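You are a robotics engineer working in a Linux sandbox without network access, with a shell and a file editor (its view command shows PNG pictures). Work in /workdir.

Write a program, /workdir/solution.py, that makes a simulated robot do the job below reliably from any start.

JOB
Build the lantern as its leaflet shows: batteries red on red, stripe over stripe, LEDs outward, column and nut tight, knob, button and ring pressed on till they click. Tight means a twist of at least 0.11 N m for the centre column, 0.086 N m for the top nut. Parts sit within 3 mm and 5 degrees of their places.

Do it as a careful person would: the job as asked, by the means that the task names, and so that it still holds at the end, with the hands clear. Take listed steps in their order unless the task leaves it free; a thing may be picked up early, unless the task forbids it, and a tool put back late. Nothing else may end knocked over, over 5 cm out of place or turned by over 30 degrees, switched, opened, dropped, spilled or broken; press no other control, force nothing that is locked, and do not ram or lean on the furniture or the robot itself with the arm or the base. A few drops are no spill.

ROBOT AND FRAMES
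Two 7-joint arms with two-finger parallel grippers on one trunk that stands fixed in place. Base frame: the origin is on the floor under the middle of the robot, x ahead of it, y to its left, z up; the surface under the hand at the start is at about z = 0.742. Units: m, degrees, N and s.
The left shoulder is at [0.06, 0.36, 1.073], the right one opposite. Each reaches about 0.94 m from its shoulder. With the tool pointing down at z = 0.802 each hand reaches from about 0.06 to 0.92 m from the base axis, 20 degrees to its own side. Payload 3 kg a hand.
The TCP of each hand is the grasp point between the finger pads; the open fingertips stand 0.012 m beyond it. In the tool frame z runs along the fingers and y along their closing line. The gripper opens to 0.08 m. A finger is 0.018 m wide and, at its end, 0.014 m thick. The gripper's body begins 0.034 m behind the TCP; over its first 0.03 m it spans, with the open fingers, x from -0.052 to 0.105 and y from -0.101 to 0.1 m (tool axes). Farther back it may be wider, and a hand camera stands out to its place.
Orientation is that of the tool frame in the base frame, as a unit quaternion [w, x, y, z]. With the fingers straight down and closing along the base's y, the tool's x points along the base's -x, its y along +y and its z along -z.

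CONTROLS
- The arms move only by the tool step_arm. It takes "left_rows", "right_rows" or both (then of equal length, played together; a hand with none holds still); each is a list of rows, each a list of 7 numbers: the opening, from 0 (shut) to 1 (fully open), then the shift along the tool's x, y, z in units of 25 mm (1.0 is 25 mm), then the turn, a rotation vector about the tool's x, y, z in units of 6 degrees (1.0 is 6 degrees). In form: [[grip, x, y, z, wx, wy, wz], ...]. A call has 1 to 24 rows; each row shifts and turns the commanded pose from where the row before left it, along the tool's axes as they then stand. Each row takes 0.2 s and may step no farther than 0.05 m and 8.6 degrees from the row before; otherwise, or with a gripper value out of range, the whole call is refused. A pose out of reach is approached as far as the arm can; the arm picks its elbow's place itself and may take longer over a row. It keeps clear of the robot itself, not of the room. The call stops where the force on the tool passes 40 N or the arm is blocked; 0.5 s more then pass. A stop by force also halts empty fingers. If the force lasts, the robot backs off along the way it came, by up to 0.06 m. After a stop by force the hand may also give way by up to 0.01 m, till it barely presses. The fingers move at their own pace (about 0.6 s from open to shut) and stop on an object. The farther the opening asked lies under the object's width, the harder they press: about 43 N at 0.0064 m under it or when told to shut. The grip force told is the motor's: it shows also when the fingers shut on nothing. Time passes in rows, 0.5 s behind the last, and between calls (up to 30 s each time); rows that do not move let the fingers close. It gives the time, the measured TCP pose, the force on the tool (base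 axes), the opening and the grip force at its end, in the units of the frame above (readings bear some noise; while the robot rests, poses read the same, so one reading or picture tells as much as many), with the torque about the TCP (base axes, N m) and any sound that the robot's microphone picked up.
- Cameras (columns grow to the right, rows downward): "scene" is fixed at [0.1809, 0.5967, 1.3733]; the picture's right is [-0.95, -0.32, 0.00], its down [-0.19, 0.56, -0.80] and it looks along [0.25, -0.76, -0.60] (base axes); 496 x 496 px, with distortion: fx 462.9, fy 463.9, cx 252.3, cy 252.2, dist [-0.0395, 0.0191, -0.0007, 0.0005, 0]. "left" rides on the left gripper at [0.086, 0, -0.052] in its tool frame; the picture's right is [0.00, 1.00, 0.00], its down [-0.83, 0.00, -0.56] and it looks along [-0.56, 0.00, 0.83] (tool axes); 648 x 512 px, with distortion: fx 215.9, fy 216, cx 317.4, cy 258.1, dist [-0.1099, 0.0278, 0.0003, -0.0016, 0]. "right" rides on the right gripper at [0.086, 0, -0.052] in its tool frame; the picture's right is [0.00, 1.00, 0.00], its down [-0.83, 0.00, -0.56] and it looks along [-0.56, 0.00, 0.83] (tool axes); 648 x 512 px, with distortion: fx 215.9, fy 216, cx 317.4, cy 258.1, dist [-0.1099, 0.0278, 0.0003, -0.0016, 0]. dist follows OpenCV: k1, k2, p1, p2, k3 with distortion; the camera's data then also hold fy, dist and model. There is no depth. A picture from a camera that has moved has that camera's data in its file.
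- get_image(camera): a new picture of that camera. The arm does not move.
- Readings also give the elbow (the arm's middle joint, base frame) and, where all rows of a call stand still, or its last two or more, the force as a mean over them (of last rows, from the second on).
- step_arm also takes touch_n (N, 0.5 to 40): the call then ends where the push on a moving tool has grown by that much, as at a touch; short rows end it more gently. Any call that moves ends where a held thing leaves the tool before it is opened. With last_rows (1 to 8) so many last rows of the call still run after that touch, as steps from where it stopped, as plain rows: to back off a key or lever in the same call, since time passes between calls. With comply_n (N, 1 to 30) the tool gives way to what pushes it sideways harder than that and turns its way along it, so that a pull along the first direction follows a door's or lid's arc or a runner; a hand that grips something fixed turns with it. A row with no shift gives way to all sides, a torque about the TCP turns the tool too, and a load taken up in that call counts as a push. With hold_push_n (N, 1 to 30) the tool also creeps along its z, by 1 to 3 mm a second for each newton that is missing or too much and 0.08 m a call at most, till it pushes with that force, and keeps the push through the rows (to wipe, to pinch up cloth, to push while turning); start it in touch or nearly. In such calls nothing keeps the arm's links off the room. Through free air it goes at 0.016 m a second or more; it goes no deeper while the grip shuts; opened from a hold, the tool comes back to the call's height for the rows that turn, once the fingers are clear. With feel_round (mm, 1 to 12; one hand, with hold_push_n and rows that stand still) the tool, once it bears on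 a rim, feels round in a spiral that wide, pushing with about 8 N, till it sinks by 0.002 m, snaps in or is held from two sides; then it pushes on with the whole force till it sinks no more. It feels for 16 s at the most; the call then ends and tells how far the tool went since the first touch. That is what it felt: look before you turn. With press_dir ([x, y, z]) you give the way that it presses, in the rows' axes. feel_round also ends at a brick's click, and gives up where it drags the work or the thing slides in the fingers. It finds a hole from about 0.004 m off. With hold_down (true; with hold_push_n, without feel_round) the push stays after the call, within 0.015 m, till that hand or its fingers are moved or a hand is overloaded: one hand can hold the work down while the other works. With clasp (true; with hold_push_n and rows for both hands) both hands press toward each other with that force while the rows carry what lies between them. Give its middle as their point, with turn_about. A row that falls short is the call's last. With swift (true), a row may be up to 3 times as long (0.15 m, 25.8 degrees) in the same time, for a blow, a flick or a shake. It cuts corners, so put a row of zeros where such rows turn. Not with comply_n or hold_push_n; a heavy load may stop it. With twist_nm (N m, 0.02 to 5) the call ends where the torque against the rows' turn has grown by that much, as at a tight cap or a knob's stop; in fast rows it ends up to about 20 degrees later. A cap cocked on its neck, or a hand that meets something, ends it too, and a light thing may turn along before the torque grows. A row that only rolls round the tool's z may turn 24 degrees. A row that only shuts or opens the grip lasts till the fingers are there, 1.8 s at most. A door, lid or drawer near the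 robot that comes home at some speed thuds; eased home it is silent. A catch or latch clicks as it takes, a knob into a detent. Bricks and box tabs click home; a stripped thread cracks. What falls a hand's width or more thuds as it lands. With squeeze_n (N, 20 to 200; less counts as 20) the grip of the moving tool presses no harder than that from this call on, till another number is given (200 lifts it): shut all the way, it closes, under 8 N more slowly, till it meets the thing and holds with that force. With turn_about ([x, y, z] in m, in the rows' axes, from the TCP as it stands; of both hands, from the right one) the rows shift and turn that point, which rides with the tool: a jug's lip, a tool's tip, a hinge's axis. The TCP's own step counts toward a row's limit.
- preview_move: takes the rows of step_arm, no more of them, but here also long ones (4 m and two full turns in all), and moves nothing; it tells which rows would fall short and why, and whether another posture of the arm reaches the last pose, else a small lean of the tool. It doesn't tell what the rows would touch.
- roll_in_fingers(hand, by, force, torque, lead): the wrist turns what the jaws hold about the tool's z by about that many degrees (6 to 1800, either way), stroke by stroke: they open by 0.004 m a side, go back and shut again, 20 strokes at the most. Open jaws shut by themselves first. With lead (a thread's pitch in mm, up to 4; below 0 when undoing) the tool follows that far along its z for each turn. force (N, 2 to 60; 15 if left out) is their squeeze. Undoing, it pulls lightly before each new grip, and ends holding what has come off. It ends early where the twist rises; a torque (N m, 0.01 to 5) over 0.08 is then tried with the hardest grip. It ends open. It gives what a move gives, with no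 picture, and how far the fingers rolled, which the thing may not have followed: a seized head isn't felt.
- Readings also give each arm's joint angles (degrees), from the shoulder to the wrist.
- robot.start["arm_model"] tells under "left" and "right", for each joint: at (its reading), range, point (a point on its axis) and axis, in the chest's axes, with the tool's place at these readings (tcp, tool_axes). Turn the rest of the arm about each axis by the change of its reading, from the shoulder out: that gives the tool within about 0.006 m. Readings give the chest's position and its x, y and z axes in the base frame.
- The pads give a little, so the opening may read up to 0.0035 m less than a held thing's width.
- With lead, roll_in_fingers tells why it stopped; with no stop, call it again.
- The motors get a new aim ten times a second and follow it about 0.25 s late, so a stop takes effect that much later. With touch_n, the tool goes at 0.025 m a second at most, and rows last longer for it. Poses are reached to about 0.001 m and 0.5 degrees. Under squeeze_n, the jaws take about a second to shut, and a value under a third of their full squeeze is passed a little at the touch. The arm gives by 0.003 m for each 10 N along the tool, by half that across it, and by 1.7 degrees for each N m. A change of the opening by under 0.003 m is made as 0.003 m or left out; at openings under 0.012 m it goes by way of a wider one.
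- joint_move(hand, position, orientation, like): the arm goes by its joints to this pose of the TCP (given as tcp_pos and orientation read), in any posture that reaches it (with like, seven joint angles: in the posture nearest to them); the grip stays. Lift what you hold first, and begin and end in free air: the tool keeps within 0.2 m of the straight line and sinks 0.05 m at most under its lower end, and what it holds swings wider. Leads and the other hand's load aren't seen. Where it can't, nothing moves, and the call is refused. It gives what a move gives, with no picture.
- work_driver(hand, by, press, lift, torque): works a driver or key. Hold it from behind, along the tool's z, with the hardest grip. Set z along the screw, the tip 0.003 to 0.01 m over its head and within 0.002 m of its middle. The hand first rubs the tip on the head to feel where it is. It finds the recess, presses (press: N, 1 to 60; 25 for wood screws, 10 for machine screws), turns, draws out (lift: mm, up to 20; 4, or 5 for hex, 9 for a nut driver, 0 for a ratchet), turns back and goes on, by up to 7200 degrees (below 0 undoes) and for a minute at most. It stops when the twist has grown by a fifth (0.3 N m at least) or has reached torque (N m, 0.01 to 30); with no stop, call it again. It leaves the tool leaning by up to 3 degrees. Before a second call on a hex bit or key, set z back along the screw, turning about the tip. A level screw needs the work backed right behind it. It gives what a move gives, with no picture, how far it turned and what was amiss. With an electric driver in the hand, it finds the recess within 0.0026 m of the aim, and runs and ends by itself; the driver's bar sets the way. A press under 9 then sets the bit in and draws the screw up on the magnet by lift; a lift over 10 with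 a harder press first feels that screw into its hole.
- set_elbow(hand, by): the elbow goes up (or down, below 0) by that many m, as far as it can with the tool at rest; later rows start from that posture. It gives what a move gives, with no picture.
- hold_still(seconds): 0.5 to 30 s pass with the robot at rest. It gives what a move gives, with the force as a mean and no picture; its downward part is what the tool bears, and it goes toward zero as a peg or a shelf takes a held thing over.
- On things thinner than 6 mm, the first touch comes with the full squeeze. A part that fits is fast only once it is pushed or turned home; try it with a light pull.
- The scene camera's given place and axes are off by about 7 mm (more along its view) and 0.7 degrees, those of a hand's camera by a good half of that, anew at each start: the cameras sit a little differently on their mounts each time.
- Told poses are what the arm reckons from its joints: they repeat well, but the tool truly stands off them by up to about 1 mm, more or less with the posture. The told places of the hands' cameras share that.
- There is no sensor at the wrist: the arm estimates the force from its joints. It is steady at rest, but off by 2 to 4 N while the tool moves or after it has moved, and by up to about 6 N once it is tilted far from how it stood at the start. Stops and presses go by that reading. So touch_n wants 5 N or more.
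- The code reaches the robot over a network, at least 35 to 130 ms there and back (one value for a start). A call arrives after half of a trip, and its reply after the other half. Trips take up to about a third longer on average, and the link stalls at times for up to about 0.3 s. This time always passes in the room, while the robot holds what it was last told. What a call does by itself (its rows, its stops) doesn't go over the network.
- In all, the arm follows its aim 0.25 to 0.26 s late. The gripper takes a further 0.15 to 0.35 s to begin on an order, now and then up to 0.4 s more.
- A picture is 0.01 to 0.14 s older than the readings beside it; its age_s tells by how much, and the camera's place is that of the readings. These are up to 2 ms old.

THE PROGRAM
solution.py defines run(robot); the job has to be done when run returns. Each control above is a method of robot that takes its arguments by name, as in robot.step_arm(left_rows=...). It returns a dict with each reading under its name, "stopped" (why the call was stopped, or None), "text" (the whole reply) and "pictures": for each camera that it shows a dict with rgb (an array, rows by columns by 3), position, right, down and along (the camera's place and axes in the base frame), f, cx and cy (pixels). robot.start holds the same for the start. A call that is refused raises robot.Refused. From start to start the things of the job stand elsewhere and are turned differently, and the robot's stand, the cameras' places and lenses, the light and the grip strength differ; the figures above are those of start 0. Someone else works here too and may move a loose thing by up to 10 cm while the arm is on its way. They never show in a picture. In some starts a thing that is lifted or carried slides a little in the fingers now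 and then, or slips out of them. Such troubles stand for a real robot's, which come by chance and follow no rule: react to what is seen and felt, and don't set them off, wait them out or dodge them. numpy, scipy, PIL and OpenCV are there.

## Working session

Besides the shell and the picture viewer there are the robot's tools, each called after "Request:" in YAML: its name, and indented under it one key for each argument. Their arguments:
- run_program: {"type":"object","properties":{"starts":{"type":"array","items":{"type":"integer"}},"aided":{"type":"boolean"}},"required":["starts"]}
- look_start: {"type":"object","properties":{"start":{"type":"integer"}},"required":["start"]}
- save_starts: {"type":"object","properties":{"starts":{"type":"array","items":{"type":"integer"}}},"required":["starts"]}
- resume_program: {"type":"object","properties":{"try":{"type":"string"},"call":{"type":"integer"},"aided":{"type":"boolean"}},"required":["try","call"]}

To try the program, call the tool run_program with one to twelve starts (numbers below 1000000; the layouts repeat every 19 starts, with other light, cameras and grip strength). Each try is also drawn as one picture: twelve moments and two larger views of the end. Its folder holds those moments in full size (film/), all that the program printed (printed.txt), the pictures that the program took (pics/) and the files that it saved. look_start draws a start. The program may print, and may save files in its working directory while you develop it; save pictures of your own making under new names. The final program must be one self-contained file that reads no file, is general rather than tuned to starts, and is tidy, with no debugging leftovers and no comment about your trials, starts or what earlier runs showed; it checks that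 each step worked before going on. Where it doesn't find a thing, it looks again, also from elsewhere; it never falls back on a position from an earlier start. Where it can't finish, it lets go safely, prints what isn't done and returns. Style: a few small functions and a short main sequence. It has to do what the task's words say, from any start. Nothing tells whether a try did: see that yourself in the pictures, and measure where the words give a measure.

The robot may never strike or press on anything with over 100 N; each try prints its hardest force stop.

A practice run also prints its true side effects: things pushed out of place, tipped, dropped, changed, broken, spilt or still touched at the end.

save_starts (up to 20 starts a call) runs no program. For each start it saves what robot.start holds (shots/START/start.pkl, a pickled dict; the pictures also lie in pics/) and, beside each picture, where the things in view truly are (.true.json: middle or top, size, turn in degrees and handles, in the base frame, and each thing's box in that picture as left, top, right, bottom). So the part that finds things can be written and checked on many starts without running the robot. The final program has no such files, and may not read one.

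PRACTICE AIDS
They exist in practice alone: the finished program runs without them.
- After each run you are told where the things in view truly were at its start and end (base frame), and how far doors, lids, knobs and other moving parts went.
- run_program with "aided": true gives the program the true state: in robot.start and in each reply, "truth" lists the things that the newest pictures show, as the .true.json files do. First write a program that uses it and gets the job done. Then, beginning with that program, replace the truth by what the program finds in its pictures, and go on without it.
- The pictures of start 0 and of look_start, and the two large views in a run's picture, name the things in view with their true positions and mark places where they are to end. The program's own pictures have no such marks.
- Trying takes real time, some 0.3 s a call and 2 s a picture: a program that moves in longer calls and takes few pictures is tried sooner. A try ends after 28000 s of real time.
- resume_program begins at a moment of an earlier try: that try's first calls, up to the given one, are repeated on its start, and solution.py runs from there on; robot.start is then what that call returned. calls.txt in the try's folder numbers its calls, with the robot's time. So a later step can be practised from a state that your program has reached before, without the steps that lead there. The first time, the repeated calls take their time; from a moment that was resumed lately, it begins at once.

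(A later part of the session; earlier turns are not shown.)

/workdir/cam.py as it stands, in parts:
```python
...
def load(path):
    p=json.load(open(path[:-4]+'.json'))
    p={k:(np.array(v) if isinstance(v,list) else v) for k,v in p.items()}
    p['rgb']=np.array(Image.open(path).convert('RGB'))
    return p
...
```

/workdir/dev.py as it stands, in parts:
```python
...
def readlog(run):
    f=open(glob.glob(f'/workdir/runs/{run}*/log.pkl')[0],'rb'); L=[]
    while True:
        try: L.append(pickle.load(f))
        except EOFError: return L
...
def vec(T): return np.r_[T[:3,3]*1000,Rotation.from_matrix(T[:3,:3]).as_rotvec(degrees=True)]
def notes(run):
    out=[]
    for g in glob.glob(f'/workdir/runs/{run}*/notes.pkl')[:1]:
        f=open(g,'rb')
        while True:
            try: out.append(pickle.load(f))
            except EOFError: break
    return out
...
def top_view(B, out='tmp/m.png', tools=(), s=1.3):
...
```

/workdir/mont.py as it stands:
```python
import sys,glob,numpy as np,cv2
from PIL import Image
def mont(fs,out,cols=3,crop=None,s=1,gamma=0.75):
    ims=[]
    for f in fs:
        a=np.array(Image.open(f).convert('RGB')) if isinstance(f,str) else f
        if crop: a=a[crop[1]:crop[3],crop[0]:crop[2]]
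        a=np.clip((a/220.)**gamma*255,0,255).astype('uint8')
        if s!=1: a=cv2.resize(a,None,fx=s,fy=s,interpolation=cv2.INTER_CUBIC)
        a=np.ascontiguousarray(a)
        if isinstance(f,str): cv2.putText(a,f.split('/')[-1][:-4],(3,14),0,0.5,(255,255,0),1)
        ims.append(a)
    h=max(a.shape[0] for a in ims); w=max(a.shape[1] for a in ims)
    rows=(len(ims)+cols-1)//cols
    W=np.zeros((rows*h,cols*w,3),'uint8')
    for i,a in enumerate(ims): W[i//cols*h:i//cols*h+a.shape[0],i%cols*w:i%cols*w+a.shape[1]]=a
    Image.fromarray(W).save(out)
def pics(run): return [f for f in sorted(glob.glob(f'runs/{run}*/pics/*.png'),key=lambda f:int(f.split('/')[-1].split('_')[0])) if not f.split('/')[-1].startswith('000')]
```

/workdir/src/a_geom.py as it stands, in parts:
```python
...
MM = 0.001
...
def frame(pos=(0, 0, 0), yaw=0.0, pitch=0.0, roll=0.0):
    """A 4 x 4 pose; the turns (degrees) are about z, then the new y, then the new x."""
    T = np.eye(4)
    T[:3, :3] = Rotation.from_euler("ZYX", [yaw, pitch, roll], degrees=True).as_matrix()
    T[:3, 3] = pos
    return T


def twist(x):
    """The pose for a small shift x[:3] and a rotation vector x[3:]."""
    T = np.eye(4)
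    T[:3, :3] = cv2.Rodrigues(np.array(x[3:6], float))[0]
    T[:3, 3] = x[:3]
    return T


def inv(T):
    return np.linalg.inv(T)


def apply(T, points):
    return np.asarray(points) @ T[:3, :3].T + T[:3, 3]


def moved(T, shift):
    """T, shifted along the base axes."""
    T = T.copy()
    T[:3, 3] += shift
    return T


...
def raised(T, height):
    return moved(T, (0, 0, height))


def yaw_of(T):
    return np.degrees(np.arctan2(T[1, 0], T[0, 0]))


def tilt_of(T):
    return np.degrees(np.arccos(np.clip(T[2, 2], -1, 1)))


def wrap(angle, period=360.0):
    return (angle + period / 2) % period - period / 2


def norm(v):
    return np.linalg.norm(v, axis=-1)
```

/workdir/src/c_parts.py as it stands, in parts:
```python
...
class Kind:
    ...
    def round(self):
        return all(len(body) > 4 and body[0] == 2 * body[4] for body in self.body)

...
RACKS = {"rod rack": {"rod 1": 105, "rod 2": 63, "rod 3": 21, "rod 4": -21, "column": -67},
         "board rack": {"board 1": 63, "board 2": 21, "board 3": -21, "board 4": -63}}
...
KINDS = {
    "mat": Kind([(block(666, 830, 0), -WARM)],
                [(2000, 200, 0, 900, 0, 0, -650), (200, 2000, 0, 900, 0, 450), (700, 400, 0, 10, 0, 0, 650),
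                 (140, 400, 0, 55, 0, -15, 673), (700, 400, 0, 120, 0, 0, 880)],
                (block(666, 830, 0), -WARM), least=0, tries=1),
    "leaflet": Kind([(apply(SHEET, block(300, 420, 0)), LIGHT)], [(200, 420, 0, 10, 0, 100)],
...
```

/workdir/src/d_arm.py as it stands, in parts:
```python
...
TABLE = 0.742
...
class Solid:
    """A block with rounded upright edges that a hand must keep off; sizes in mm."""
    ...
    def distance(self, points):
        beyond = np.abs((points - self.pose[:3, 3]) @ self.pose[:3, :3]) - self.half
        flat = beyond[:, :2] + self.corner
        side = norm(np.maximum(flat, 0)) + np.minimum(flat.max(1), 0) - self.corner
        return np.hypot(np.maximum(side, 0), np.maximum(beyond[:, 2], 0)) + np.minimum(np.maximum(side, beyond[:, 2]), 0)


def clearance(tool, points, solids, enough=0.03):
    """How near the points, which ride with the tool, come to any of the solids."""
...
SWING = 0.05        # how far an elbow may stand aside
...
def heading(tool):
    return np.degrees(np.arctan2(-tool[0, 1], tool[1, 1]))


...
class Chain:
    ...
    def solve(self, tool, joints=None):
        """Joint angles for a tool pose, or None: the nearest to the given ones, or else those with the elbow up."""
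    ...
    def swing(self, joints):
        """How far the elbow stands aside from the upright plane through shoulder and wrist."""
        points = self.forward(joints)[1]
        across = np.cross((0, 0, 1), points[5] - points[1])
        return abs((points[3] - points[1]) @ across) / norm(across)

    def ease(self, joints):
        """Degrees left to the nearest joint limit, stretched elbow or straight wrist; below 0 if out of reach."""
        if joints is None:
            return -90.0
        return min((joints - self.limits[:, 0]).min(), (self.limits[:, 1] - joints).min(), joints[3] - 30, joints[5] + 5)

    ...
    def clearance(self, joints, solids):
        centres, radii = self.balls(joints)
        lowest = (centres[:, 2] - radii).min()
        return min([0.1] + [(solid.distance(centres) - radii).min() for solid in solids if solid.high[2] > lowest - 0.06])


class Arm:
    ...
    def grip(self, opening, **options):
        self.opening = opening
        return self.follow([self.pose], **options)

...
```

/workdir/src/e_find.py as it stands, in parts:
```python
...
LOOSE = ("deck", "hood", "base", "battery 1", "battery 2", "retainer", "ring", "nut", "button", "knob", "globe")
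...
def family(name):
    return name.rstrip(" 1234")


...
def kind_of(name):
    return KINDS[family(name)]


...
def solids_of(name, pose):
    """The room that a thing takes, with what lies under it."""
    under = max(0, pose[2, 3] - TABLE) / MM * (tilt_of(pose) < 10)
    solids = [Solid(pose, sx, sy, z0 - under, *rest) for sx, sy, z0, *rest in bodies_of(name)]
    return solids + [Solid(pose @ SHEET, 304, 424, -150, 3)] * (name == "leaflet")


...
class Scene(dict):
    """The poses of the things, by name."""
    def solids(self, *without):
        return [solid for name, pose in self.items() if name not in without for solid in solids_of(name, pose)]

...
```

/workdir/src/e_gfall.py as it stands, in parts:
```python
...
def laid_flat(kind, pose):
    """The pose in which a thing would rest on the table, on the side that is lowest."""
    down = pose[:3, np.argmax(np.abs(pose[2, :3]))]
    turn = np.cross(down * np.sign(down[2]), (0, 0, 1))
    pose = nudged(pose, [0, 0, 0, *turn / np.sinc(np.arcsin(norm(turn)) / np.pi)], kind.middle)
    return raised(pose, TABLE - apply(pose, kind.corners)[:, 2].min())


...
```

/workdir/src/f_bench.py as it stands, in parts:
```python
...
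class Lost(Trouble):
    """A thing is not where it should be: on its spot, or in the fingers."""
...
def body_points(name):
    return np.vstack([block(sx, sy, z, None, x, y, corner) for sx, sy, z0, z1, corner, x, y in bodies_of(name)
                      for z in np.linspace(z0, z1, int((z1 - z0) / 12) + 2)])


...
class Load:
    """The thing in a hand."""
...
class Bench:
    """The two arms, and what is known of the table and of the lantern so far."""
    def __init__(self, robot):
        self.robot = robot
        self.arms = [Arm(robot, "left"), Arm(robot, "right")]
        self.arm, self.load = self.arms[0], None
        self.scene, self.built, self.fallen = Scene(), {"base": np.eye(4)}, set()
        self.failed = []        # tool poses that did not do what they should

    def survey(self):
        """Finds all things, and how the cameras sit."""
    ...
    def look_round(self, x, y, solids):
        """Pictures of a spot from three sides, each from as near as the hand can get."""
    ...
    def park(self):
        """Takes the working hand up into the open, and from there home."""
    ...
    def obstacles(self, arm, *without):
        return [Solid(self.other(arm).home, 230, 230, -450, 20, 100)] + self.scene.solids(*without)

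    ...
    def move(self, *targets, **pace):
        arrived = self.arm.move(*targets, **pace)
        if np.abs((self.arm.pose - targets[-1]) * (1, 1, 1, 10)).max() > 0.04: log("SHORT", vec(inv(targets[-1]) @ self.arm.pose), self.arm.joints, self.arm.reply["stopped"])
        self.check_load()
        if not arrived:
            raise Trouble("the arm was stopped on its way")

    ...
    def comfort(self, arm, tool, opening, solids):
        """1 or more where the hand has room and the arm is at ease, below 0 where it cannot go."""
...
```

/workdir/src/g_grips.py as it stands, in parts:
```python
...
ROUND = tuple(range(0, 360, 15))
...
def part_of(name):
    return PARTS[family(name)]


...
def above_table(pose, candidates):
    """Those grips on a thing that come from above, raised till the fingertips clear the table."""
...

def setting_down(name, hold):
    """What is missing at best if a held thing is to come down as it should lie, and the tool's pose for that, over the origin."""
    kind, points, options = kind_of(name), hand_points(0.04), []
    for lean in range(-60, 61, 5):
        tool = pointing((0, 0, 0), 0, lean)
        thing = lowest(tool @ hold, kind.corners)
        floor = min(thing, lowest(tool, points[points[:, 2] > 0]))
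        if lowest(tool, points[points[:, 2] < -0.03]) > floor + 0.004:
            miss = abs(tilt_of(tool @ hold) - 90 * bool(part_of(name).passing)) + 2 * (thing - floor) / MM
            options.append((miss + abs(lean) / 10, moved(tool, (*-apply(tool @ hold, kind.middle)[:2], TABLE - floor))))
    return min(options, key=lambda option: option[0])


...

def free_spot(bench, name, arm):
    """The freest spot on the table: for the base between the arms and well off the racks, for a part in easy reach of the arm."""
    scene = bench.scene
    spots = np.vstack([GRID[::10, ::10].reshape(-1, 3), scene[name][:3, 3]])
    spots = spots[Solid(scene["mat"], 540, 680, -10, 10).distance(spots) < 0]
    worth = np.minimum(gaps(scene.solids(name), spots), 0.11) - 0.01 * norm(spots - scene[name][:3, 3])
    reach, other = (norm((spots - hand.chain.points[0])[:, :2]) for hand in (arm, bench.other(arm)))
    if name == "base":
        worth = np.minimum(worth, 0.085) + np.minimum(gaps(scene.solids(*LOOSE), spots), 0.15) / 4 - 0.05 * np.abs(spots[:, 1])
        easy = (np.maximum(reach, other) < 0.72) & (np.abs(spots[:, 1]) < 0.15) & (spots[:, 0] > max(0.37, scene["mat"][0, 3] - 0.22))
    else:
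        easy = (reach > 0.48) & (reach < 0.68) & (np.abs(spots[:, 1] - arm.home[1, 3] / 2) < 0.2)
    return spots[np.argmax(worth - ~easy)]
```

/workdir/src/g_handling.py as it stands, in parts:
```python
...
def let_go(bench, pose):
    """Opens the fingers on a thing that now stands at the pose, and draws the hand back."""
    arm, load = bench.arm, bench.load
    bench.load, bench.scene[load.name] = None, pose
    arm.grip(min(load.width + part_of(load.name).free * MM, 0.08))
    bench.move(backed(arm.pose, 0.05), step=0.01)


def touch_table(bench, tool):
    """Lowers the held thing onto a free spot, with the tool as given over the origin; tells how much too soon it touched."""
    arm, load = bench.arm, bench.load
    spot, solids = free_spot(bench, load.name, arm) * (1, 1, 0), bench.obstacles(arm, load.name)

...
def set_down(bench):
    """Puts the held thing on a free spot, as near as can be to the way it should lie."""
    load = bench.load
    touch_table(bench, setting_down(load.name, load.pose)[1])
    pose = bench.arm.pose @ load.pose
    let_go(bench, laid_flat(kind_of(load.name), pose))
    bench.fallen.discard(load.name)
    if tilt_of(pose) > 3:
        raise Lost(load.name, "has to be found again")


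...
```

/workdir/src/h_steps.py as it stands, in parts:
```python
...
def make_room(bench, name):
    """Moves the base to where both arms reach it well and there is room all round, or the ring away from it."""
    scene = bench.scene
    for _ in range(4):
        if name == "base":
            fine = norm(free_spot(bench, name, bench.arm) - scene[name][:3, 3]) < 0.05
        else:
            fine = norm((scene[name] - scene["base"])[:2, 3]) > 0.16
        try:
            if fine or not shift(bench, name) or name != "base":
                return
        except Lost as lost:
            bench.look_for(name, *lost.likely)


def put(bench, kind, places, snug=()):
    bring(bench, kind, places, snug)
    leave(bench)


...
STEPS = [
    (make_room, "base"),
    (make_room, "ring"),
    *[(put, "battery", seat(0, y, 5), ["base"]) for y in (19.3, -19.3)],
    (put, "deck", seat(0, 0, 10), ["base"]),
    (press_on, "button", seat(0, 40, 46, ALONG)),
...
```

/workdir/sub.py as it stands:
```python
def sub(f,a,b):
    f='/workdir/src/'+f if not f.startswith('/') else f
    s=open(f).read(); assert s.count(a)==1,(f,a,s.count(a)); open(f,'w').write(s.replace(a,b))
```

```bash
cd /workdir && cat dev.py offplan.py offcase.py layouts.py sub.py | cut -c1-220
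```

```text
import glob, json, pickle, sys
from PIL import Image
for _f in sorted(glob.glob('/workdir/src/[a-y]_*.py')):
    exec(compile(open(_f).read(), _f, 'exec'))
from mont import mont, pics
from cam import load
np.set_printoptions(precision=2,suppress=True,linewidth=170)
def draw(view, pieces, to_cam, half=110, s=4, centre=None):
    allp=np.vstack([p for p,_ in pieces])
    uv=view.pixels(apply(to_cam,allp)); c=(uv.min(0)+uv.max(0))/2 if centre is None else np.array(centre)
    M=np.array([[s,0,s*(half-c[0])],[0,s,s*(half-c[1])]],float)
    im=cv2.warpAffine(np.ascontiguousarray(view.image[...,:3]),M,(int(2*half*s),int(2*half*s)),flags=cv2.INTER_CUBIC)
    im=np.clip((np.clip(im,0,255)/230.)**0.7*255,0,255).astype('uint8')
    for corners,col in pieces:
        p,uv,n=outline(view,corners,to_cam)
        for a in uv@M[:,:2].T+M[:,2]:
            if np.all(abs(a)<5000): cv2.circle(im,tuple(int(round(v)) for v in a),1,(255,0,255),-1)
    return im
def readlog(run):
    f=open(glob.glob(f'/workdir/runs/{run}*/log.pkl')[0],'rb'); L=[]
    while True:
        try: L.append(pickle.load(f))
        except EOFError: return L
def pose_of(rep,side):
    w,x,y,z=rep[side+'_orientation']; T=frame(rep[side+'_tcp_pos']); T[:3,:3]=Rotation.from_quat([x,y,z,w]).as_matrix(); return T
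def views_of(run):
    L=readlog(run); out=[]; I=[i for i,l in enumerate(L) if l[0]=='get_image']
    M={}
    for f,n in zip(pics(run)[-len(I):],I):
        _,side=f.split('/')[-1][:-4].split('_')
        if side=='scene': continue
        k=n-1
        while side+'_tcp_pos' not in L[k][2]: k-=1
        v=View(load(f),pose_of(L[k][2],side),L[k][2][side+'_gripper_width'],CAMERA); v.side=side; v.n=n; v.file=f
        out.append(v)
    for name,n,d in notes(run):
        if name=='mounts':
            for v in out: v.mount=d[v.side]
    return L,out
def vec(T): return np.r_[T[:3,3]*1000,Rotation.from_matrix(T[:3,:3]).as_rotvec(degrees=True)]
def notes(run):
    out=[]
    for g in glob.glob(f'/workdir/runs/{run}*/notes.pkl')[:1]:
        f=open(g,'rb')
        while True:
            try: out.append(pickle.load(f))
            except EOFError: break
    return out
def log(*a): print(*a)
def bench_of(run, label=None):
    S=[d for k,n,d in notes(run) if k=='state' and label in (None,d['label'])][-1]
    class R: start={**readlog('011')[0][2], **S['start']}
    B=Bench(R); B.scene.update(S['scene']); B.built=S['built']; B.fallen=S.get('fallen',set()); B.arm=B.arms[S['arm']]
    return B
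def top_view(B, out='tmp/m.png', tools=(), s=1.3):
    im=np.full((int(900*s),int(600*s),3),255,'uint8')
    f=lambda p:(np.c_[(p[:,0]-0.25)*1000,(0.35-p[:,1])*1000]*s).round().astype(np.int32)
    for n,p in B.scene.items():
        if n=='mat': cv2.polylines(im,[f(apply(p,block(666,830,0)))],True,(0,0,255)); continue
        for c in covers_of(n,p) or [apply(p,kind_of(n).corners)]: cv2.polylines(im,[cv2.convexHull(f(c))],True,(0,0,0))
    for t,o in tools:
        for q in f(apply(t,hand_points(o)[hand_points(o)[:,2]>-0.1])): cv2.circle(im,tuple(map(int,q)),0,(255,0,0))
    Image.fromarray(np.ascontiguousarray(np.rot90(im))).save(out)
from dev import *
import dev
START=readlog('011')[0][2]
class R: start=START
def one(f):
    S0,M=pickle.load(open(f,'rb')); s=int(f.split('start')[1][:-4])%19
    out=['%2d '%s]
    dev.log=lambda *a: out.append(' [shift %s %s %.2f]'%(a[1],a[2][:2].round(),a[3])) if a[0]=='shift' else None
    B=Bench(R); B.scene.update(S0); t0=time.time()
    if 'knob' not in B.scene: B.scene['knob']=frame((0.73,-0.3,TABLE))
    def take(B,name,way): B.arm=way.arm; B.load=Load(name,inv(way.grip),0); out.append('|%s %s%.2f'%(name[:3],way.arm.side[0],way.worth))
    def let_go(B,pose): B.scene[B.load.name]=pose; B.load=None
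    dev.take=take; dev.let_go=let_go; dev.lower=lambda *a:None; B.travel=lambda g:None; B.check_load=lambda:None
    for a in B.arms: a.probe=lambda *a:None
    if 'move' in sys.argv: dev.shift(B,'base')
    make_room(B,'base')
    try:
      for st in STEPS[1:]:
        name,places=st[1:3]; snug=st[3] if len(st)>3 else ('deck',) if st[0] is press_on else ()
        put(B,name,places,snug)
    except Trouble as e: out.append(str(e))
    print(''.join(o for o in out if not (o[0]=='|' and float(o[-4:])>0.8)),'%.0fs'%(time.time()-t0),flush=True)
from multiprocessing import Pool
cv2.setNumThreads(1)
with Pool(2) as P: P.map(one,sorted(glob.glob('tmp/det_*.pkl')),1)
from dev import *
import dev
dev.log=lambda *a:None
START=readlog('011')[0][2]
class R: start=START
files={int(f.split('start')[1][:-4])%19:f for f in glob.glob('tmp/det_*.pkl')}
def state(s,upto):
    S0,M=pickle.load(open(files[s],'rb')); B=Bench(R); B.scene.update(S0)
    if 'knob' not in B.scene: B.scene['knob']=frame((0.73,-0.3,TABLE))
    for st in STEPS[1:]:
        if st[1]==upto: return B
        B.built[st[1]]=st[2][0]; B.set_lantern(B.scene['base'])
if __name__=='__main__':
  ims=[]
  for s,name in [(3,'ring'),(4,'battery 1'),(5,'battery 2'),(7,'battery 1'),(7,'retainer'),(7,'nut'),(8,'battery 2'),(8,'retainer'),(8,'hood'),(9,'knob'),(9,'retainer'),(11,'battery 2'),(11,'knob'),(16,'battery 1'),(11,'
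    B=state(s,name); part=part_of(name); out=[]
    pts=hand_points(round((part.width+part.take)*MM,3))
    for lean in (0,10,-10,20,-20,30,-30):
        best=(-9,)
        for g in part.grips:
            for sp in part.spins:
                T=B.scene[name]@frame(yaw=sp)@g@frame(pitch=-lean)
                c=min((clearance(T,pts,solids_of(n,p)),n) for n,p in B.scene.items() if n!=name)
                e=max(B.comfort(a,T,(part.width+part.take)*MM,B.obstacles(a,name)) for a in B.arms)
                best=max(best,(round(e,2),round(c[0]*1000,1),c[1]))
        out.append((lean,*map(lambda v: v if isinstance(v,str) else float(v),best)))
    print(s,name,out)
    im=np.full((400,400,3),255,'uint8'); c=B.scene[name][:3,3]
    def P(p): return np.c_[200-(p[:,1]-c[1])*1000,200-(p[:,0]-c[0])*1000].astype(np.int32)
    for n,p in B.scene.items():
        for sx,sy,z0,z1,co,x,y in bodies_of(n):
            cv2.polylines(im,[P(apply(p,block(sx,sy,0,None,x,y,co)))],True,(255,0,0) if n==name else (0,0,255) if z1>60 else (0,0,0),1)
    cv2.putText(im,f'{s} {name}',(5,15),0,0.5,(0,0,0),1); cv2.rectangle(im,(0,0),(399,399),(128,128,128),1); ims.append(im)
  mont(ims,'tmp/a.png',4,gamma=1)
from dev import *
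ims=[]
for s in range(19):
    things={}
    for f in glob.glob(f'shots/{s}/pics/*.true.json'):
        for t in json.load(open(f))['things']:
            things[(t['name'],tuple(t['centre']))]=t
    im=np.full((300,400,3),255,'uint8')
    def P(x,y): return (int(180-y*330),int(330-x*330))
    for sy in (0.36,-0.36):
        cv2.circle(im,P(0.06,sy),int(0.80*330),(200,200,255),1)
    for (n,c),t in things.items():
        col={'lantern base':(255,0,0),'lantern deck':(0,160,0),'lantern hood':(0,200,200),'clear globe':(0,0,255)}.get(n,(0,0,0))
        pts=apply(frame(c,t['yaw']),block(t['size'][0]*1000,t['size'][1]*1000,0))
        cv2.polylines(im,[np.array([P(*p[:2]) for p in pts])],True,col,1)
    b=[t for t in things.values() if t['name']=='lantern base']
    cv2.putText(im,f"{s} {b[0]['centre'][:2] if b else ''}",(5,15),0,0.45,(0,0,0),1)
    cv2.rectangle(im,(0,0),(399,299),(128,128,128),1)
    ims.append(im)
ims.append(ims[0]*0)
Image.fromarray(np.vstack([np.hstack(ims[i:i+4]) for i in range(0,20,4)])).save('tmp/a.png')
def sub(f,a,b):
    f='/workdir/src/'+f if not f.startswith('/') else f
    s=open(f).read(); assert s.count(a)==1,(f,a,s.count(a)); open(f,'w').write(s.replace(a,b))
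```

```bash
cd /workdir && grep -v "^arm cannot\|swing\|  now" runs/042_start84/dev.txt | cut -c1-170 | awk '/state hood/{f=1} f' | grep -v "^lower\|^roll" | head -40;  grep "^lower nut" runs/042_start84/dev.txt | cut -c1-90 | awk 'NR%6==1'
```

```text
== state hood call 598 t 1327 cpu 74
plan nut 1.32 False
see nut [-0.79 -0.99] 0.9
gripped nut right 28.5 [ 619.3  -537.7   758.1    22.64  178.22    0.36] [-11.5  37.4  -5.6 116.9   8.5  25.8  -9.1] 1346.7
lantern hood [-0.14  0.1   0.  ] 0.71
table nut [ 560.07 -159.87  758.    -90.    155.88    0.  ] [-0.07  0.57  1.8 ]
lantern hood [-0.21  0.28 -0.  ] 0.91
table nut [ 560.07 -159.87  759.8   -90.    155.88    0.  ] [-0.57 -0.43  4.5 ]
lantern hood [ 0.88 -2.77 -0.  ] 0.7
table nut [ 560.07 -159.87  764.3   -90.    155.88    0.  ] [-1.07  0.57 -0.1 ]
lost: the nut does not go in
flat? 102 104 196
look for nut [ 0.56 -0.16] 3 0.53 [ 556.64 -163.68  742.     -0.      0.    -31.68] [ 556.64 -163.68  747.5 ] 0
plan nut 1.36 False
gripped nut left 29.1 [ 556.1  -163.8   758.5    70.9   164.95    0.18] [ 33.   57.2  17.3  80.3 -21.1  45.3  11.1] 1838.8
lantern hood [-0.3  -0.31  0.  ] 0.7
home? nut 0.2
tighten nut 29.1 True 15.1 [380.3  -59.5  917.4  104.37 146.23  -0.18] stopped in row 9 (left hand): the torque grew by the amount asked; the commanded pose is now the me
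tighten nut 28.5 True 23.2 [380.6  -59.9  916.   131.53 122.2   -0.36] stopped in row 14 (left hand): the torque grew by the amount asked; the commanded pose is now the m
turn [ 1.78 -2.97  0.    0.    0.    0.03] 0.92
   truth [('ern base', [381, -59], 168.0, 0, 0), ('top nut', [381, -59], -140.0, 0, 159)] mine [379.42 -56.65 169.13]
== state nut call 965 t 2129 cpu 81
plan ring 1.17 True
see ring [0.27 0.8 ] 0.78
floor [-0.06 -0.24  0.18] [ 1.2 -0.2  1.1]
gripped ring right 14.9 [ 453.4  -510.    755.5  -124.6  -120.25  -10.25] [-21.7  23.1   2.3 145.8  30.5  16.   42.7] 2154.1
meeting 1.41
gripped ring left 5.6 [ 619.7   -69.4  1066.4   134.82    0.15    0.73] [  35.9   18.9   -5.   102.3   57.7   47.4 -185.2] 2183.3
handed [ 620.1   -99.7  1042.3  -101.57  100.64   42.05] [  21.7   10.5   -6.4  115.6   56.6   56.5 -109.2] [-1.6 -0.8  0.1] [ 1.4  1.9 -0.9] 0.0149 None
lantern hood [ 2.06 -1.11 -0.  ] 0.92
press ring True [ 0.54 -0.72 -0.2 ] 
  pressed 15 [ 0.7 -0.5 15. ] [ 2.34 -2.42 -1.5 ] 
  pressed 22 [-0.2  2.8 22.6] [ 1.44 -1.52 -1.9 ] snap
SHORT [ 0.65  0.75 10.99 -0.41  0.5   0.  ] [ 88.3   1.6 -35.7 127.6   0.9  51.2  41.3] None
   truth [('ern base', [381, -59], 168.0, 0, 0), ('ing ring', [381, -59], -10.0, 0, 174)] mine [379.66 -58.98 169.13]
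== state ring 2 call 1016 t 2229 cpu 81
lower nut [0. 0.] True high 15.2 [0.19 0.04] [ 0.5 -0.5  2. ] [ 22.3  -6.   21.2 147.2   3
lower nut [ 0. -1.] True high 19.3 [-0.08  0.17] [-0.6  0.   1. ] [ 24.3  -6.6  19.  146.8
lower nut [-2.4  0. ] True high 4.0 [0.35 0.13] [0.6 0.4 1.9] [ 24.1  -4.9  19.3 147.8   2
lower nut [0. 0.] True high 16.7 [-0.93  0.5 ] [ 0.4 -0.7  0.9] [ 25.9  -7.4  17.7 147.3  
lower nut [-1.2  1. ] True high 16.6 [-0.09  0.05] [ 1.  -0.4  1.2] [ 25.8  -7.5  17.8 147
lower nut [-2.4  1. ] True high 16.6 [-0.3   0.26] [ 0.2 -0.1  0. ] [ 25.8  -7.8  17.9 147
lower nut [-1.2  2. ] True high 16.5 [ 0.07 -0.1 ] [0.2 0.  0.8] [ 25.6  -7.5  18.1 147.4 
lower nut [-2.4  2. ] True high 16.4 [-0.04  0.7 ] [-0.7  0.3  1.2] [ 25.6  -7.8  18.1 147
lower nut [3.6 1. ] True high 9.0 [ 0.97 -0.48] [1.8 0.1 1.4] [ 25.2  -5.7  18.3 146.9   2
```

```bash
cd /workdir && ls tmp/det_* | wc -l && python3 - <<'EOF'
from dev import *
import dev
S={}
for d in sorted(glob.glob('runs/04[012]_*')+glob.glob('runs/03[78]_*')):
    r=d.split('/')[-1]
    st=[x for k,n,x in notes(r) if k=='state' and x['label']=='survey']
    if st: S[int(r.split('start')[1])%19]=st[0]
print(sorted(S))
pickle.dump(S,open('tmp/layouts.pkl','wb'))
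for s,st in sorted(S.items()):
    sc=st['scene']; m=sc['mat']
    rel=lambda n:(apply(inv(m),sc[n][:3,3])[:2]*1000).round().astype(int).tolist()
    print(s,(m[:2,3]*1000).round(),round(yaw_of(m)),'leaf',rel('leaflet'),round(yaw_of(sc['leaflet'])),'racks',rel('rod rack'),rel('board rack'),'base',rel('base'), st['start']['chest position'])
for n in LOOSE:
    P=np.array([apply(inv(st['scene']['mat']),st['scene'][n][:3,3])[:2]*1000 for st in S.values()])
    print(n,P.min(0).round(),P.max(0).round())
EOF
```

```text
52
[0, 1, 2, 3, 4, 5, 6, 7, 8, 9, 10, 11, 12, 13, 14, 15, 16, 17, 18]
0 [ 636. -179.] 0 leaf [26, 110] -1 racks [-20, -236] [-46, 285] base [-85, 27] [0.0001, 0.0, 1.073]
1 [739. -34.] 0 leaf [100, -65] 2 racks [-25, -229] [-47, 290] base [-81, 58] [0.0001, 0.0, 1.0728]
2 [635.  19.] 0 leaf [95, -2] -6 racks [-20, -234] [-42, 285] base [-93, 29] [0.0, 0.0001, 1.073]
3 [585.  21.] 0 leaf [59, -80] 10 racks [-21, -235] [-46, 283] base [-49, -22] [-0.0, 0.0001, 1.073]
4 [ 635. -131.] 0 leaf [78, 47] 6 racks [-20, -235] [-46, 286] base [-27, 7] [0.0, -0.0, 1.073]
5 [685. -29.] 0 leaf [77, -78] -2 racks [-20, -234] [-45, 283] base [-113, -110] [-0.0002, -0.0001, 1.0731]
6 [586.  21.] 0 leaf [120, -37] 0 racks [-21, -236] [-46, 284] base [-18, 54] [0.0, 0.0001, 1.0731]
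7 [ 636. -181.] 0 leaf [110, 60] 2 racks [-20, -235] [-46, 286] base [-153, -74] [0.0001, -0.0, 1.0729]
8 [ 586. -179.] 0 leaf [98, -11] -4 racks [-21, -236] [-46, 286] base [-165, -111] [-0.0, 0.0, 1.0728]
9 [685. -30.] 0 leaf [107, 19] -2 racks [-20, -233] [-46, 284] base [-78, -13] [0.0, 0.0001, 1.0732]
10 [686. -81.] 0 leaf [72, 33] 0 racks [-20, -233] [-46, 285] base [-94, 30] [-0.0002, 0.0001, 1.0731]
11 [635.  20.] 0 leaf [87, 50] -10 racks [-20, -235] [-45, 284] base [-140, -57] [-0.0001, 0.0001, 1.0731]
12 [ 583. -131.] 0 leaf [110, 42] 1 racks [-18, -235] [-44, 287] base [-201, 123] [0.0001, -0.0002, 1.073]
13 [687. -83.] 0 leaf [93, 89] -6 racks [-21, -231] [-48, 288] base [-106, 29] [0.0001, 0.0, 1.0729]
14 [ 636. -132.] 0 leaf [89, -9] 3 racks [-21, -235] [-46, 286] base [-130, -46] [0.0001, -0.0002, 1.073]
15 [737. -89.] 0 leaf [61, -44] 2 racks [-20, -224] [-48, 294] base [-158, 33] [-0.0001, 0.0001, 1.073]
16 [ 736. -133.] 0 leaf [111, -77] 0 racks [-20, -232] [-47, 286] base [-22, 2] [0.0, -0.0001, 1.073]
17 [684. -83.] 0 leaf [91, 97] 1 racks [-20, -232] [-44, 289] base [-167, -10] [0.0001, -0.0001, 1.0731]
18 [635.  20.] 0 leaf [48, -75] 0 racks [-20, -234] [-44, 285] base [-72, 13] [-0.0, 0.0, 1.073]
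deck [-299.  114.] [ 45. 365.]
hood [-292. -413.] [-84. -24.]
base [-201. -111.] [-18. 123.]
battery 1 [-258. -137.] [ 94. 364.]
battery 2 [-287. -151.] [146. 396.]
retainer [-317. -350.] [ 22. 165.]
ring [-186. -425.] [157. -14.]
nut [-310. -358.] [ 57. 137.]
button [-307. -128.] [ 43. 353.]
knob [-294. -183.] [ 87. 330.]
globe [-288. -384.] [148.  46.]
```

```bash
cd /workdir && cp -r src old/src_042 && cat > sim.py <<'EOF'
"""sim.py first last [drop rate] [v]: the planner on made-up layouts, with perfect sight and no physics"""
from dev import *
import dev, traceback
LAY=pickle.load(open('tmp/layouts.pkl','rb')); START={**readlog('011')[0][2],**LAY[0]['start']}
RANGE={n:np.array([apply(inv(s['scene']['mat']),s['scene'][n][:3,3])[:2] for s in LAY.values()]) for n in LOOSE}
def rest(n): k=kind_of(n); return frame(np.array(k.rest[:3])*MM,*k.rest[3:])
def layout(rng):
    sc=Scene(); mat=sc['mat']=frame((rng.uniform(.585,.737),rng.uniform(-.18,.02),TABLE))
    sc['leaflet']=mat@frame((rng.uniform(.03,.12),rng.uniform(-.08,.11),0),rng.uniform(-10,10))
    for r,p in (('rod rack',(-.02,-.235,0)),('board rack',(-.046,.286,0))):
        sc[r]=mat@frame(p); sc.update({q:sc[r]@frame((0,y*MM,.006)) for q,y in RACKS[r].items()})
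    for n in ('base',)+tuple(x for x in LOOSE if x!='base'):
        for _ in range(2000):
            p=mat@frame((*rng.uniform(RANGE[n].min(0),RANGE[n].max(0)),0),rng.uniform(0,360))@rest(n)
            if .28<p[0,3]<.8 and clearance(p,body_points(n),sc.solids())>.014: break
        sc[n]=p
    return sc
def settle(n,pose):
    k=kind_of(n); p=laid_flat(k,pose); f=family(n)
    if f=='ring' and abs(p[2,1])>.9:
        z=p[:3,2]; q=frame((0,0,TABLE),np.degrees(np.arctan2(z[1],z[0]))+90)@rest(n)
        return moved(q,(apply(p,k.middle)-apply(q,k.middle))*(1,1,0))
    if f=='board' and abs(pose[2,0])>.2 and abs(p[2,0])<.5 or f in('board','rod','column') and abs(p[2,2])>.9 or f=='ring' and (abs(p[2,0])>.9 or p[2,2]<-.9):
        ax=(0,0,1) if abs(p[2,2])<.9 else (0,1,0) if f!='ring' else (1,0,0)
        return settle(n,p@frame(k.middle)@twist([0,0,0,*np.array(ax)*np.pi/2])@frame(-k.middle))
    if f=='hood' and abs(p[2,2])<.9: return settle(n,frame(p[:3,3]))
    return p
def fall(rng,B,n,near):
    f=family(n); sides=[frame()]*(6 if f in('deck','hood','retainer','nut') else 2)+[frame(roll=180)]
    if f not in('deck','hood','retainer'): sides+=[frame(roll=90),frame(roll=-90)]+[frame(pitch=90),frame(pitch=-90)]*(f in('board','rod','column'))
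    if f in('deck','hood','globe') and 'flip' not in sys.argv: sides=[s for s in sides if s[2,2]>-.5]
    for k in range(999):
        p=settle(n,frame(near+rng.normal(0,.03+k/3000,3),rng.uniform(0,360))@sides[rng.integers(len(sides))])
        if clearance(p,body_points(n),B.scene.solids(n))>0 and Solid(B.scene['mat'],640,800,-10,300).distance(apply(p,body_points(n))).max()<0: return p
class Robot:
    start=START; Refused=KeyError
def follow(self,poses,**o):
    for p in poses:
        j=self.chain.solve(p,self.joints)
        if j is None or self.chain.ease(j)<0: j=self.chain.solve(p) if self.chain.solve(p) is not None else self.joints
        self.joints=j
    self.pose=poses[-1].copy()
    if self.opening: self.width=self.opening
    return True
def go_home(self): self.pose,self.joints=self.home.copy(),self.chain.solve(self.home)
def probe(self,goal,force=6.0,step=.002): self.follow([raised(goal,.004*(step==.001))]); return step==.001
def raise_elbow(self):
    if self.chain.swing(self.joints)>SWING and self.chain.solve(self.pose) is not None: self.joints=self.chain.solve(self.pose)
def close_on(arm,name,grip): arm.opening=0; arm.width=grip.width; return Load(name,inv(grip.pose),grip.width)
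def feel_in(B,goal,pecks): B.move(goal); return True
Arm.follow,Arm.go_home,Arm.probe,Arm.raise_elbow,Arm.look=follow,go_home,probe,raise_elbow,lambda s:None
Arm.settle=lambda s,g,w=0:s.follow([g]); _read=Arm.read
Arm.read=lambda s,r:None if hasattr(s,'reply') else _read(s,r)
dev.close_on,dev.feel_in,dev.see_on_table,dev.see_lantern=close_on,feel_in,lambda *a:None,lambda B:True
_lower=dev.lower
def one(seed,rate=None,verbose=False):
    rng=np.random.default_rng(seed); out=[]; rate=RATE if rate is None else rate
    def log(*a):
        if verbose and not str(a[0]).startswith(('arm cannot','  now')): print(*a)
        if a[0] in('shift','push'): out.append(a[0][0]+':'+a[1].replace(' ','')+('' if (a[2] if a[0]=='push' else a[2]>0) else '?'))
        if a[0]=='NO WAY': out.append('noway')
    dev.log=log
    B=Bench(Robot); B.scene.update(layout(rng)); one.B=B
    for a in B.arms: a.go_home()
    def look_for(self,n,*likely):
        self.scene.pop(n); p=likely[0] if likely else None; return p
    def look_for(self,n,*likely):
        old=self.scene.pop(n); p=likely[0] if likely else old
        views=self.look_round(*p[:2,3],solids_of(n,p))
        if len(views)<2: out.append('fewviews')
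        self.scene[n]=p if getattr(self,'exact',0) else settle(n,RELEASED.pop(n,p)); self.exact=0; self.fallen.add(n)
    Bench.look_for=look_for; RELEASED={}
    def let_go(B,pose,f=LET_GO):
        if B.load.name not in B.built: RELEASED[B.load.name]=B.arm.pose@B.load.pose
        f(B,pose)
    def push(B,n,f=PUSH): RELEASED.pop(n,0); return f(B,n)
    dev.let_go,dev.push=let_go,push
    def lower(B,place):
        n=B.load.name
        if rng.random()<rate:
            t=rng.choice([0,rng.random(),1]); p=fall(rng,B,n,t*B.scene['base'][:3,3]+(1-t)*B.scene[n][:3,3])
            B.load=None; B.exact=1; out.append('DROP:%s(%d)'%(n.replace(' ',''),tilt_of(p))); log('dropped',n,vec(p))
            raise Lost(n,'slipped',p)
        _lower(B,place)
    dev.lower=lower; t0=time.process_time(); res='ok'
    try:
        for st in STEPS:
            if st[0] is make_room: make_room(B,st[1])
            else: put(B,st[1],st[2],st[3] if len(st)>3 else ['deck']*(st[0] is press_on))
        B.park()
    except Trouble as e: res='FAIL %s: %s'%(st[1],e)
    except Exception: res='FAIL crash '+traceback.format_exc(limit=-1)[-300:]
    short=[k+('*%d'%n if n>1 else '') for k,g in itertools.groupby(out) for n in [len(list(g))]]
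    print(seed,res,'%.0fs'%(time.process_time()-t0),len(out),' '.join(short)[-260:],flush=True)
LET_GO,PUSH=dev.let_go,dev.push
if __name__=='__main__':
    RATE=float(sys.argv[3]); cv2.setNumThreads(1)
    if 'v' in sys.argv: one(int(sys.argv[1]),verbose=True); top_view(one.B)
    else:
        from multiprocessing import Pool
        seeds=[int(s) for s in sys.argv[1].split(',')] if ',' in sys.argv[1] else range(int(sys.argv[1]),int(sys.argv[2]))
        with Pool(2) as P: P.map(one,seeds,1)
EOF
export OMP_NUM_THREADS=1 OPENBLAS_NUM_THREADS=1; time timeout 560 python3 sim.py 0 30 0.08
```

```text
0 FAIL button: there is no clear way for the arm 15s 6 s:base DROP:button(179) s:button? p:button s:button noway
1 ok 39s 9 s:base DROP:knob(180) s:knob*2 DROP:rod4(90) s:rod4? p:rod4 s:rod4 DROP:hood(0)
2 FAIL battery: no hand can get at the battery 32s 10 s:base DROP:battery1(0) DROP:battery1(90) s:battery2 s:battery1? p:battery1 s:battery1? p:battery1 s:battery1? p:battery1?
3 ok 11s 3 s:base s:deck s:ring
4 ok 8s 1 s:base
5 ok 12s 5 s:base s:ring*4
7 FAIL battery: the battery could not be brought 12s 16 s:battery2*16
6 ok 20s 7 s:button DROP:board3(90) s:board3? p:board3 s:board3 DROP:column(90) DROP:globe(0)
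8 ok 9s 1 DROP:nut(0)
9 ok 24s 11 s:base s:battery2 DROP:battery2(0) DROP:knob(89) s:knob? p:knob s:knob DROP:board4(90) s:board4? s:globe s:board4
10 ok 17s 6 s:battery1 s:battery2 DROP:button(0) s:button DROP:button(0) s:button
12 FAIL battery: no hand can get at the battery 15s 3 DROP:battery1(90) s:battery1? p:battery1?
13 ok 15s 5 s:base s:ring*2 s:battery2 s:button
11 ok 44s 14 DROP:battery1(180) s:battery1*2 s:knob s:retainer DROP:rod1(90) DROP:rod2(90) DROP:rod4(89) s:rod1? p:rod1? s:rod2? p:rod2 s:rod1 s:rod2
14 FAIL board: the board could not be brought 17s 18 s:base DROP:board3(90) s:board3*16
15 FAIL board: the board could not be brought 17s 17 s:battery1 DROP:board2(90) s:board2*15
16 ok 16s 4 DROP:button(90) s:button s:retainer DROP:rod3(90)
17 ok 9s 2 s:base DROP:rod3(90)
19 FAIL board: the board could not be brought 20s 20 s:base s:ring*2 DROP:board4(90) s:board4*16
20 ok 12s 2 s:base s:hood
18 ok 40s 6 s:base s:retainer DROP:rod3(90) s:rod3? p:rod3 s:rod3
22 ok 16s 4 DROP:deck(0) DROP:board2(89) s:board2 s:nut
21 ok 30s 11 s:base s:battery1 s:battery2 DROP:deck(0) s:button? s:globe s:button DROP:board3(90) DROP:rod4(90) s:ring? p:ring
24 ok 16s 2 s:battery1 s:nut
25 ok 9s 0 
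26 ok 11s 4 s:base s:battery1 DROP:column(90) s:ring
27 ok 11s 5 s:base DROP:battery2(89) s:battery1 s:battery2 DROP:hood(0)
28 ok 10s 1 s:base
29 FAIL battery: there is no clear way for the arm 3s 5 s:base DROP:battery2(180) s:battery1 s:battery2 noway
23 FAIL board: the board could not be brought 157s 55 s:board4? p:board4? s:board1 s:board4? p:board4? s:board1 s:board4? p:board4? s:board1 s:board4? p:board4? s:board1 s:board4? p:board4? s:board1 s:board4? p:board4? s:board1 s:board4? p:board4? s:board1 s:board4? p:board4? s:board1 s:board4? p:board4? s:board1
real	6m18.904s
user	11m5.894s
sys	0m0.137s
```

```bash
cd /workdir && python3 - <<'EOF'
from sub import sub
sub('g_grips.py','''def free_spot(bench, name, arm):
    """The freest spot on the table: for the base between the arms and well off the racks, for a part in easy reach of the arm."""''',
'''def free_spots(bench, name, arm):
    """The freest spots on the table: for the base between the arms and well off the racks, for a part in easy reach of the arm."""''')
sub('g_grips.py','''    return spots[np.argmax(worth - ~easy)]''','''        easy &= norm(spots - scene["base"][:3, 3]) > (0.17 if name == "ring" else 0)
    worth = worth - ~easy - sum(0.01 * (norm(spots - spot) < 0.05) for other, spot in bench.put_down if other == name)
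    for _ in range(6):
        yield (spot := spots[np.argmax(worth)])
        worth[norm(spots - spot) < 0.06] = -9


def handiness(bench, name, pose):
    """How easily the working hand could take a thing from that pose to build it in."""
    part, solids = part_of(name), bench.obstacles(bench.arm, name)
    ways = [(pose @ spin @ grip.pose, grip.opening) for spin in part.spins[:len(ROUND):3] for grip in part.placing if tilt_of(pose) < 30]
    ways += [(pose @ spin @ grip.pose, grip.opening) for spin in part.spins[::len(ROUND)] for grip in above_table(pose @ spin, part.passing)]
    return max((bench.comfort(bench.arm, tool, opening, solids) for tool, opening in ways), default=1)


def plan_setting(bench, tool):
    """The tool's pose for setting the held thing down on a free spot, so that it is easy to take again."""
    arm, load, options = bench.arm, bench.load, []
    solids = bench.obstacles(arm, load.name)
    for rank, spot in enumerate(free_spots(bench, load.name, arm)):
        for goal in (frame(spot * (1, 1, 0), yaw) @ tool for yaw in ROUND[::2]):
            pose = laid_flat(kind_of(load.name), goal @ load.pose)
            ease = min(bench.comfort(arm, goal, load.width + 0.016, solids), 0.7)
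            ease += min(handiness(bench, load.name, pose), 0.7) / 2 if ease > 0 else -9
            # A lying thing is best left with its top toward the robot, but with its foot if it is to be passed on.
            facing = pose[0, 2] * (0.1 if part_of(load.name).passing else -0.3)
            options.append((ease + facing - rank / 20 - abs(wrap(heading(goal) - heading(arm.pose))) / 2000, ease, goal))
        _, ease, goal = max(options, key=lambda option: option[0])
        if ease > 0.9:
            break
    return goal''')
sub('g_handling.py','''    arm, load = bench.arm, bench.load
    spot, solids = free_spot(bench, load.name, arm) * (1, 1, 0), bench.obstacles(arm, load.name)

    def worth(goal):
        """A lying thing is best left with its top toward the robot, but with its foot if it is to be passed on."""
        facing = (goal @ load.pose)[0, 2] * (0.2 if part_of(load.name).passing else -0.4)
        return min(bench.comfort(arm, goal, load.width + 0.016, solids), 0.7) + facing - abs(wrap(heading(goal) - heading(arm.pose))) / 2000

    goal = max((frame(spot, yaw) @ tool for yaw in ROUND[::2]), key=worth)
''','''    arm, load, goal = bench.arm, bench.load, plan_setting(bench, tool)
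''')
sub('g_handling.py','''    bench.fallen.discard(load.name)
''','''    bench.fallen.discard(load.name)
    bench.put_down.append((load.name, pose[:3, 3]))
''')
sub('f_bench.py','''        self.failed = []        # tool poses that did not do what they should
''','''        self.failed = []        # tool poses that did not do what they should
        self.put_down = []      # names of things, and the spots to which they were moved
''')
sub('h_steps.py','norm(free_spot(bench, name, bench.arm) -','norm(next(free_spots(bench, name, bench.arm)) -')
sub('g_grips.py','''            miss = abs(tilt_of(tool @ hold) - 90 * bool(part_of(name).passing)) + 2 * (thing - floor) / MM
''','''            miss = off_rest(name, tool @ hold) + 2 * (thing - floor) / MM
''')
sub('g_grips.py','''def setting_down(name, hold):''','''def off_rest(name, pose):
    """By how many degrees a thing is tilted from how it should rest: upright, or flat if it is to be passed on."""
    if not part_of(name).passing:
        return tilt_of(pose)
    thinnest = np.argmin(np.ptp(kind_of(name).corners, axis=0))
    return abs(tilt_of(pose) - 90) if kind_of(name).round else np.degrees(np.arccos(min(abs(pose[2, thinnest]), 1)))


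def setting_down(name, hold):''')
EOF
python3 -c "
from dev import *
for n in ('ring','board','rod','column'): print(n,np.ptp(KINDS[n].corners,axis=0)*1000,KINDS[n].round)"
export OMP_NUM_THREADS=1 OPENBLAS_NUM_THREADS=1; time timeout 560 python3 sim.py 5,7,13,14,15,19 0 0.08; python3 sim.py 29 0 0.08 v | cut -c1-200 | tail
```

```text
ring [36.  16.  46.5] False
board [ 2.2 14.  70. ] False
rod [ 6.  6. 91.] True
column [ 16.  16. 176.] True
5 ok 14s 5 s:base*4 s:knob
7 ok 25s 6 s:battery2 s:button DROP:rod2(90) s:rod2? p:rod2 s:rod2
13 ok 15s 7 s:base*4 s:ring s:battery2 s:button
15 ok 12s 4 s:battery1 DROP:board2(90) s:board2*2
19 ok 18s 8 s:base*4 DROP:board4(90) s:board4*2 s:retainer
14 ok 49s 13 s:base*4 DROP:board3(90) s:board3*2 DROP:globe(0) DROP:nut(89) s:nut? p:nut s:nut s:ring
plan battery 2 -0.85 False
shift battery 1 4.92 (array([  0. ,   0. ,  17.5,   0. , 180. ,  -0. ]), np.float64(0.0))
table battery 1 [700.   240.   759.5   46.59 173.87  -0.  ] [0. 0. 0.]
plan battery 1 1.37 False
plan battery 2 -0.85 False
shift battery 2 3.12 (array([ -0.  ,  -0.  ,  17.5 , -38.96,   0.  , 175.73]), np.float64(123.50000000000001))
table battery 2 [ 700.09  240.    778.9  -171.67    0.     54.13] [0. 0. 0.]
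lost: the battery 2 has to be found again
NO WAY [ 728.77  240.    819.85 -171.67    0.     54.13] [   8.64   76.16   -0.28   31.42    5.37  107.01 -171.53] [717.6  240.   872.   179.36  15.15  -0.  ]
29 FAIL battery: there is no clear way for the arm 4s 8 s:base*4 DROP:battery2(180) s:battery1 s:battery2 noway
real	1m15.051s
user	2m13.905s
sys	0m0.113s
```

```bash
cd /workdir && python3 - <<'EOF'
from sub import sub
sub('g_grips.py','''        easy &= norm(spots - scene["base"][:3, 3]) > (0.17 if name == "ring" else 0)
    worth = worth - ~easy - sum(0.01 * (norm(spots - spot) < 0.05) for other, spot in bench.put_down if other == name)
''','''        easy &= norm(spots - scene["base"][:3, 3]) > (0.17 if name == "ring" else 0)
        worth -= sum(0.01 * (norm(spots - spot) < 0.05) for other, spot in bench.put_down if other == name)
    worth -= ~easy
''')
sub('/workdir/sim.py',"""not str(a[0]).startswith(('arm cannot','  now'))""","""not str(a[0]).startswith(('arm cannot','  now')['vv' in sys.argv:])""")
EOF
export OMP_NUM_THREADS=1 OPENBLAS_NUM_THREADS=1; python3 sim.py 29 0 0.08 v vv | cut -c1-230 | tail -32 | awk 'NR<8 || NR>24';  python3 sim.py 0 0 0.08 v vv | cut -c1-230 | tail -32 | awk 'NR<8 || NR>24'
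```

```text
arm cannot follow [ 728.77  240.    858.28 -171.67    0.     54.13] None None
arm cannot follow [ 728.77  240.    855.21 -171.67    0.     54.13] None None
arm cannot follow [ 728.77  240.    858.54 -171.67    0.     54.13] None None
arm cannot follow [ 728.77  240.    855.87 -171.67    0.     54.13] None None
arm cannot follow [ 728.77  240.    858.73 -171.67    0.     54.13] None None
arm cannot follow [ 728.77  240.    856.37 -171.67    0.     54.13] None None
arm cannot follow [ 728.77  240.    858.87 -171.67    0.     54.13] None None
arm cannot follow [ 728.77  240.    859.85 -171.67    0.     54.13] None None
arm cannot follow [ 728.77  240.    857.85 -171.67    0.     54.13] None None
arm cannot follow [ 728.77  240.    859.85 -171.67    0.     54.13] None None
arm cannot follow [ 728.77  240.    849.85 -171.67    0.     54.13] None None
arm cannot follow [ 728.77  240.    839.85 -171.67    0.     54.13] None None
arm cannot follow [ 728.77  240.    839.85 -171.67    0.     54.13] None None
arm cannot follow [ 728.77  240.    819.85 -171.67    0.     54.13] None None
29 FAIL battery: there is no clear way for the arm 3s 5 s:base DROP:battery2(180) s:battery1 s:battery2 noway
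pushed [-73.84  94.59   2.6 ] [0. 0. 0.] False
lost: the button has to be found again
plan button -0.85 False
shift button 2.87 (array([  0.  ,  -0.  ,  -1.68,  -9.81, -23.69, -44.27]), np.float64(121.00158440541884))
floor [0. 0. 0.] [0. 0. 0.]
table button [ 480.    107.75  756.85  100.84 -100.84   41.77] [0. 0. 0.]
lost: the button has to be found again
plan rod 4 0.45 False
plan hood 1.38 False
plan nut 1.15 False
plan ring 1.15 True
floor [0. 0. 0.] [0. 0. 0.]
meeting 1.31
handed [ 620.   -100.   1042.   -100.84  100.84   41.77] [   6.21   10.19    9.98  116.36   54.53   53.88 -108.12] [0. 0. 0.] [0. 0. 0.] 0.0156 None
0 ok 21s 6 s:base DROP:button(179) s:button? p:button s:button*2
```

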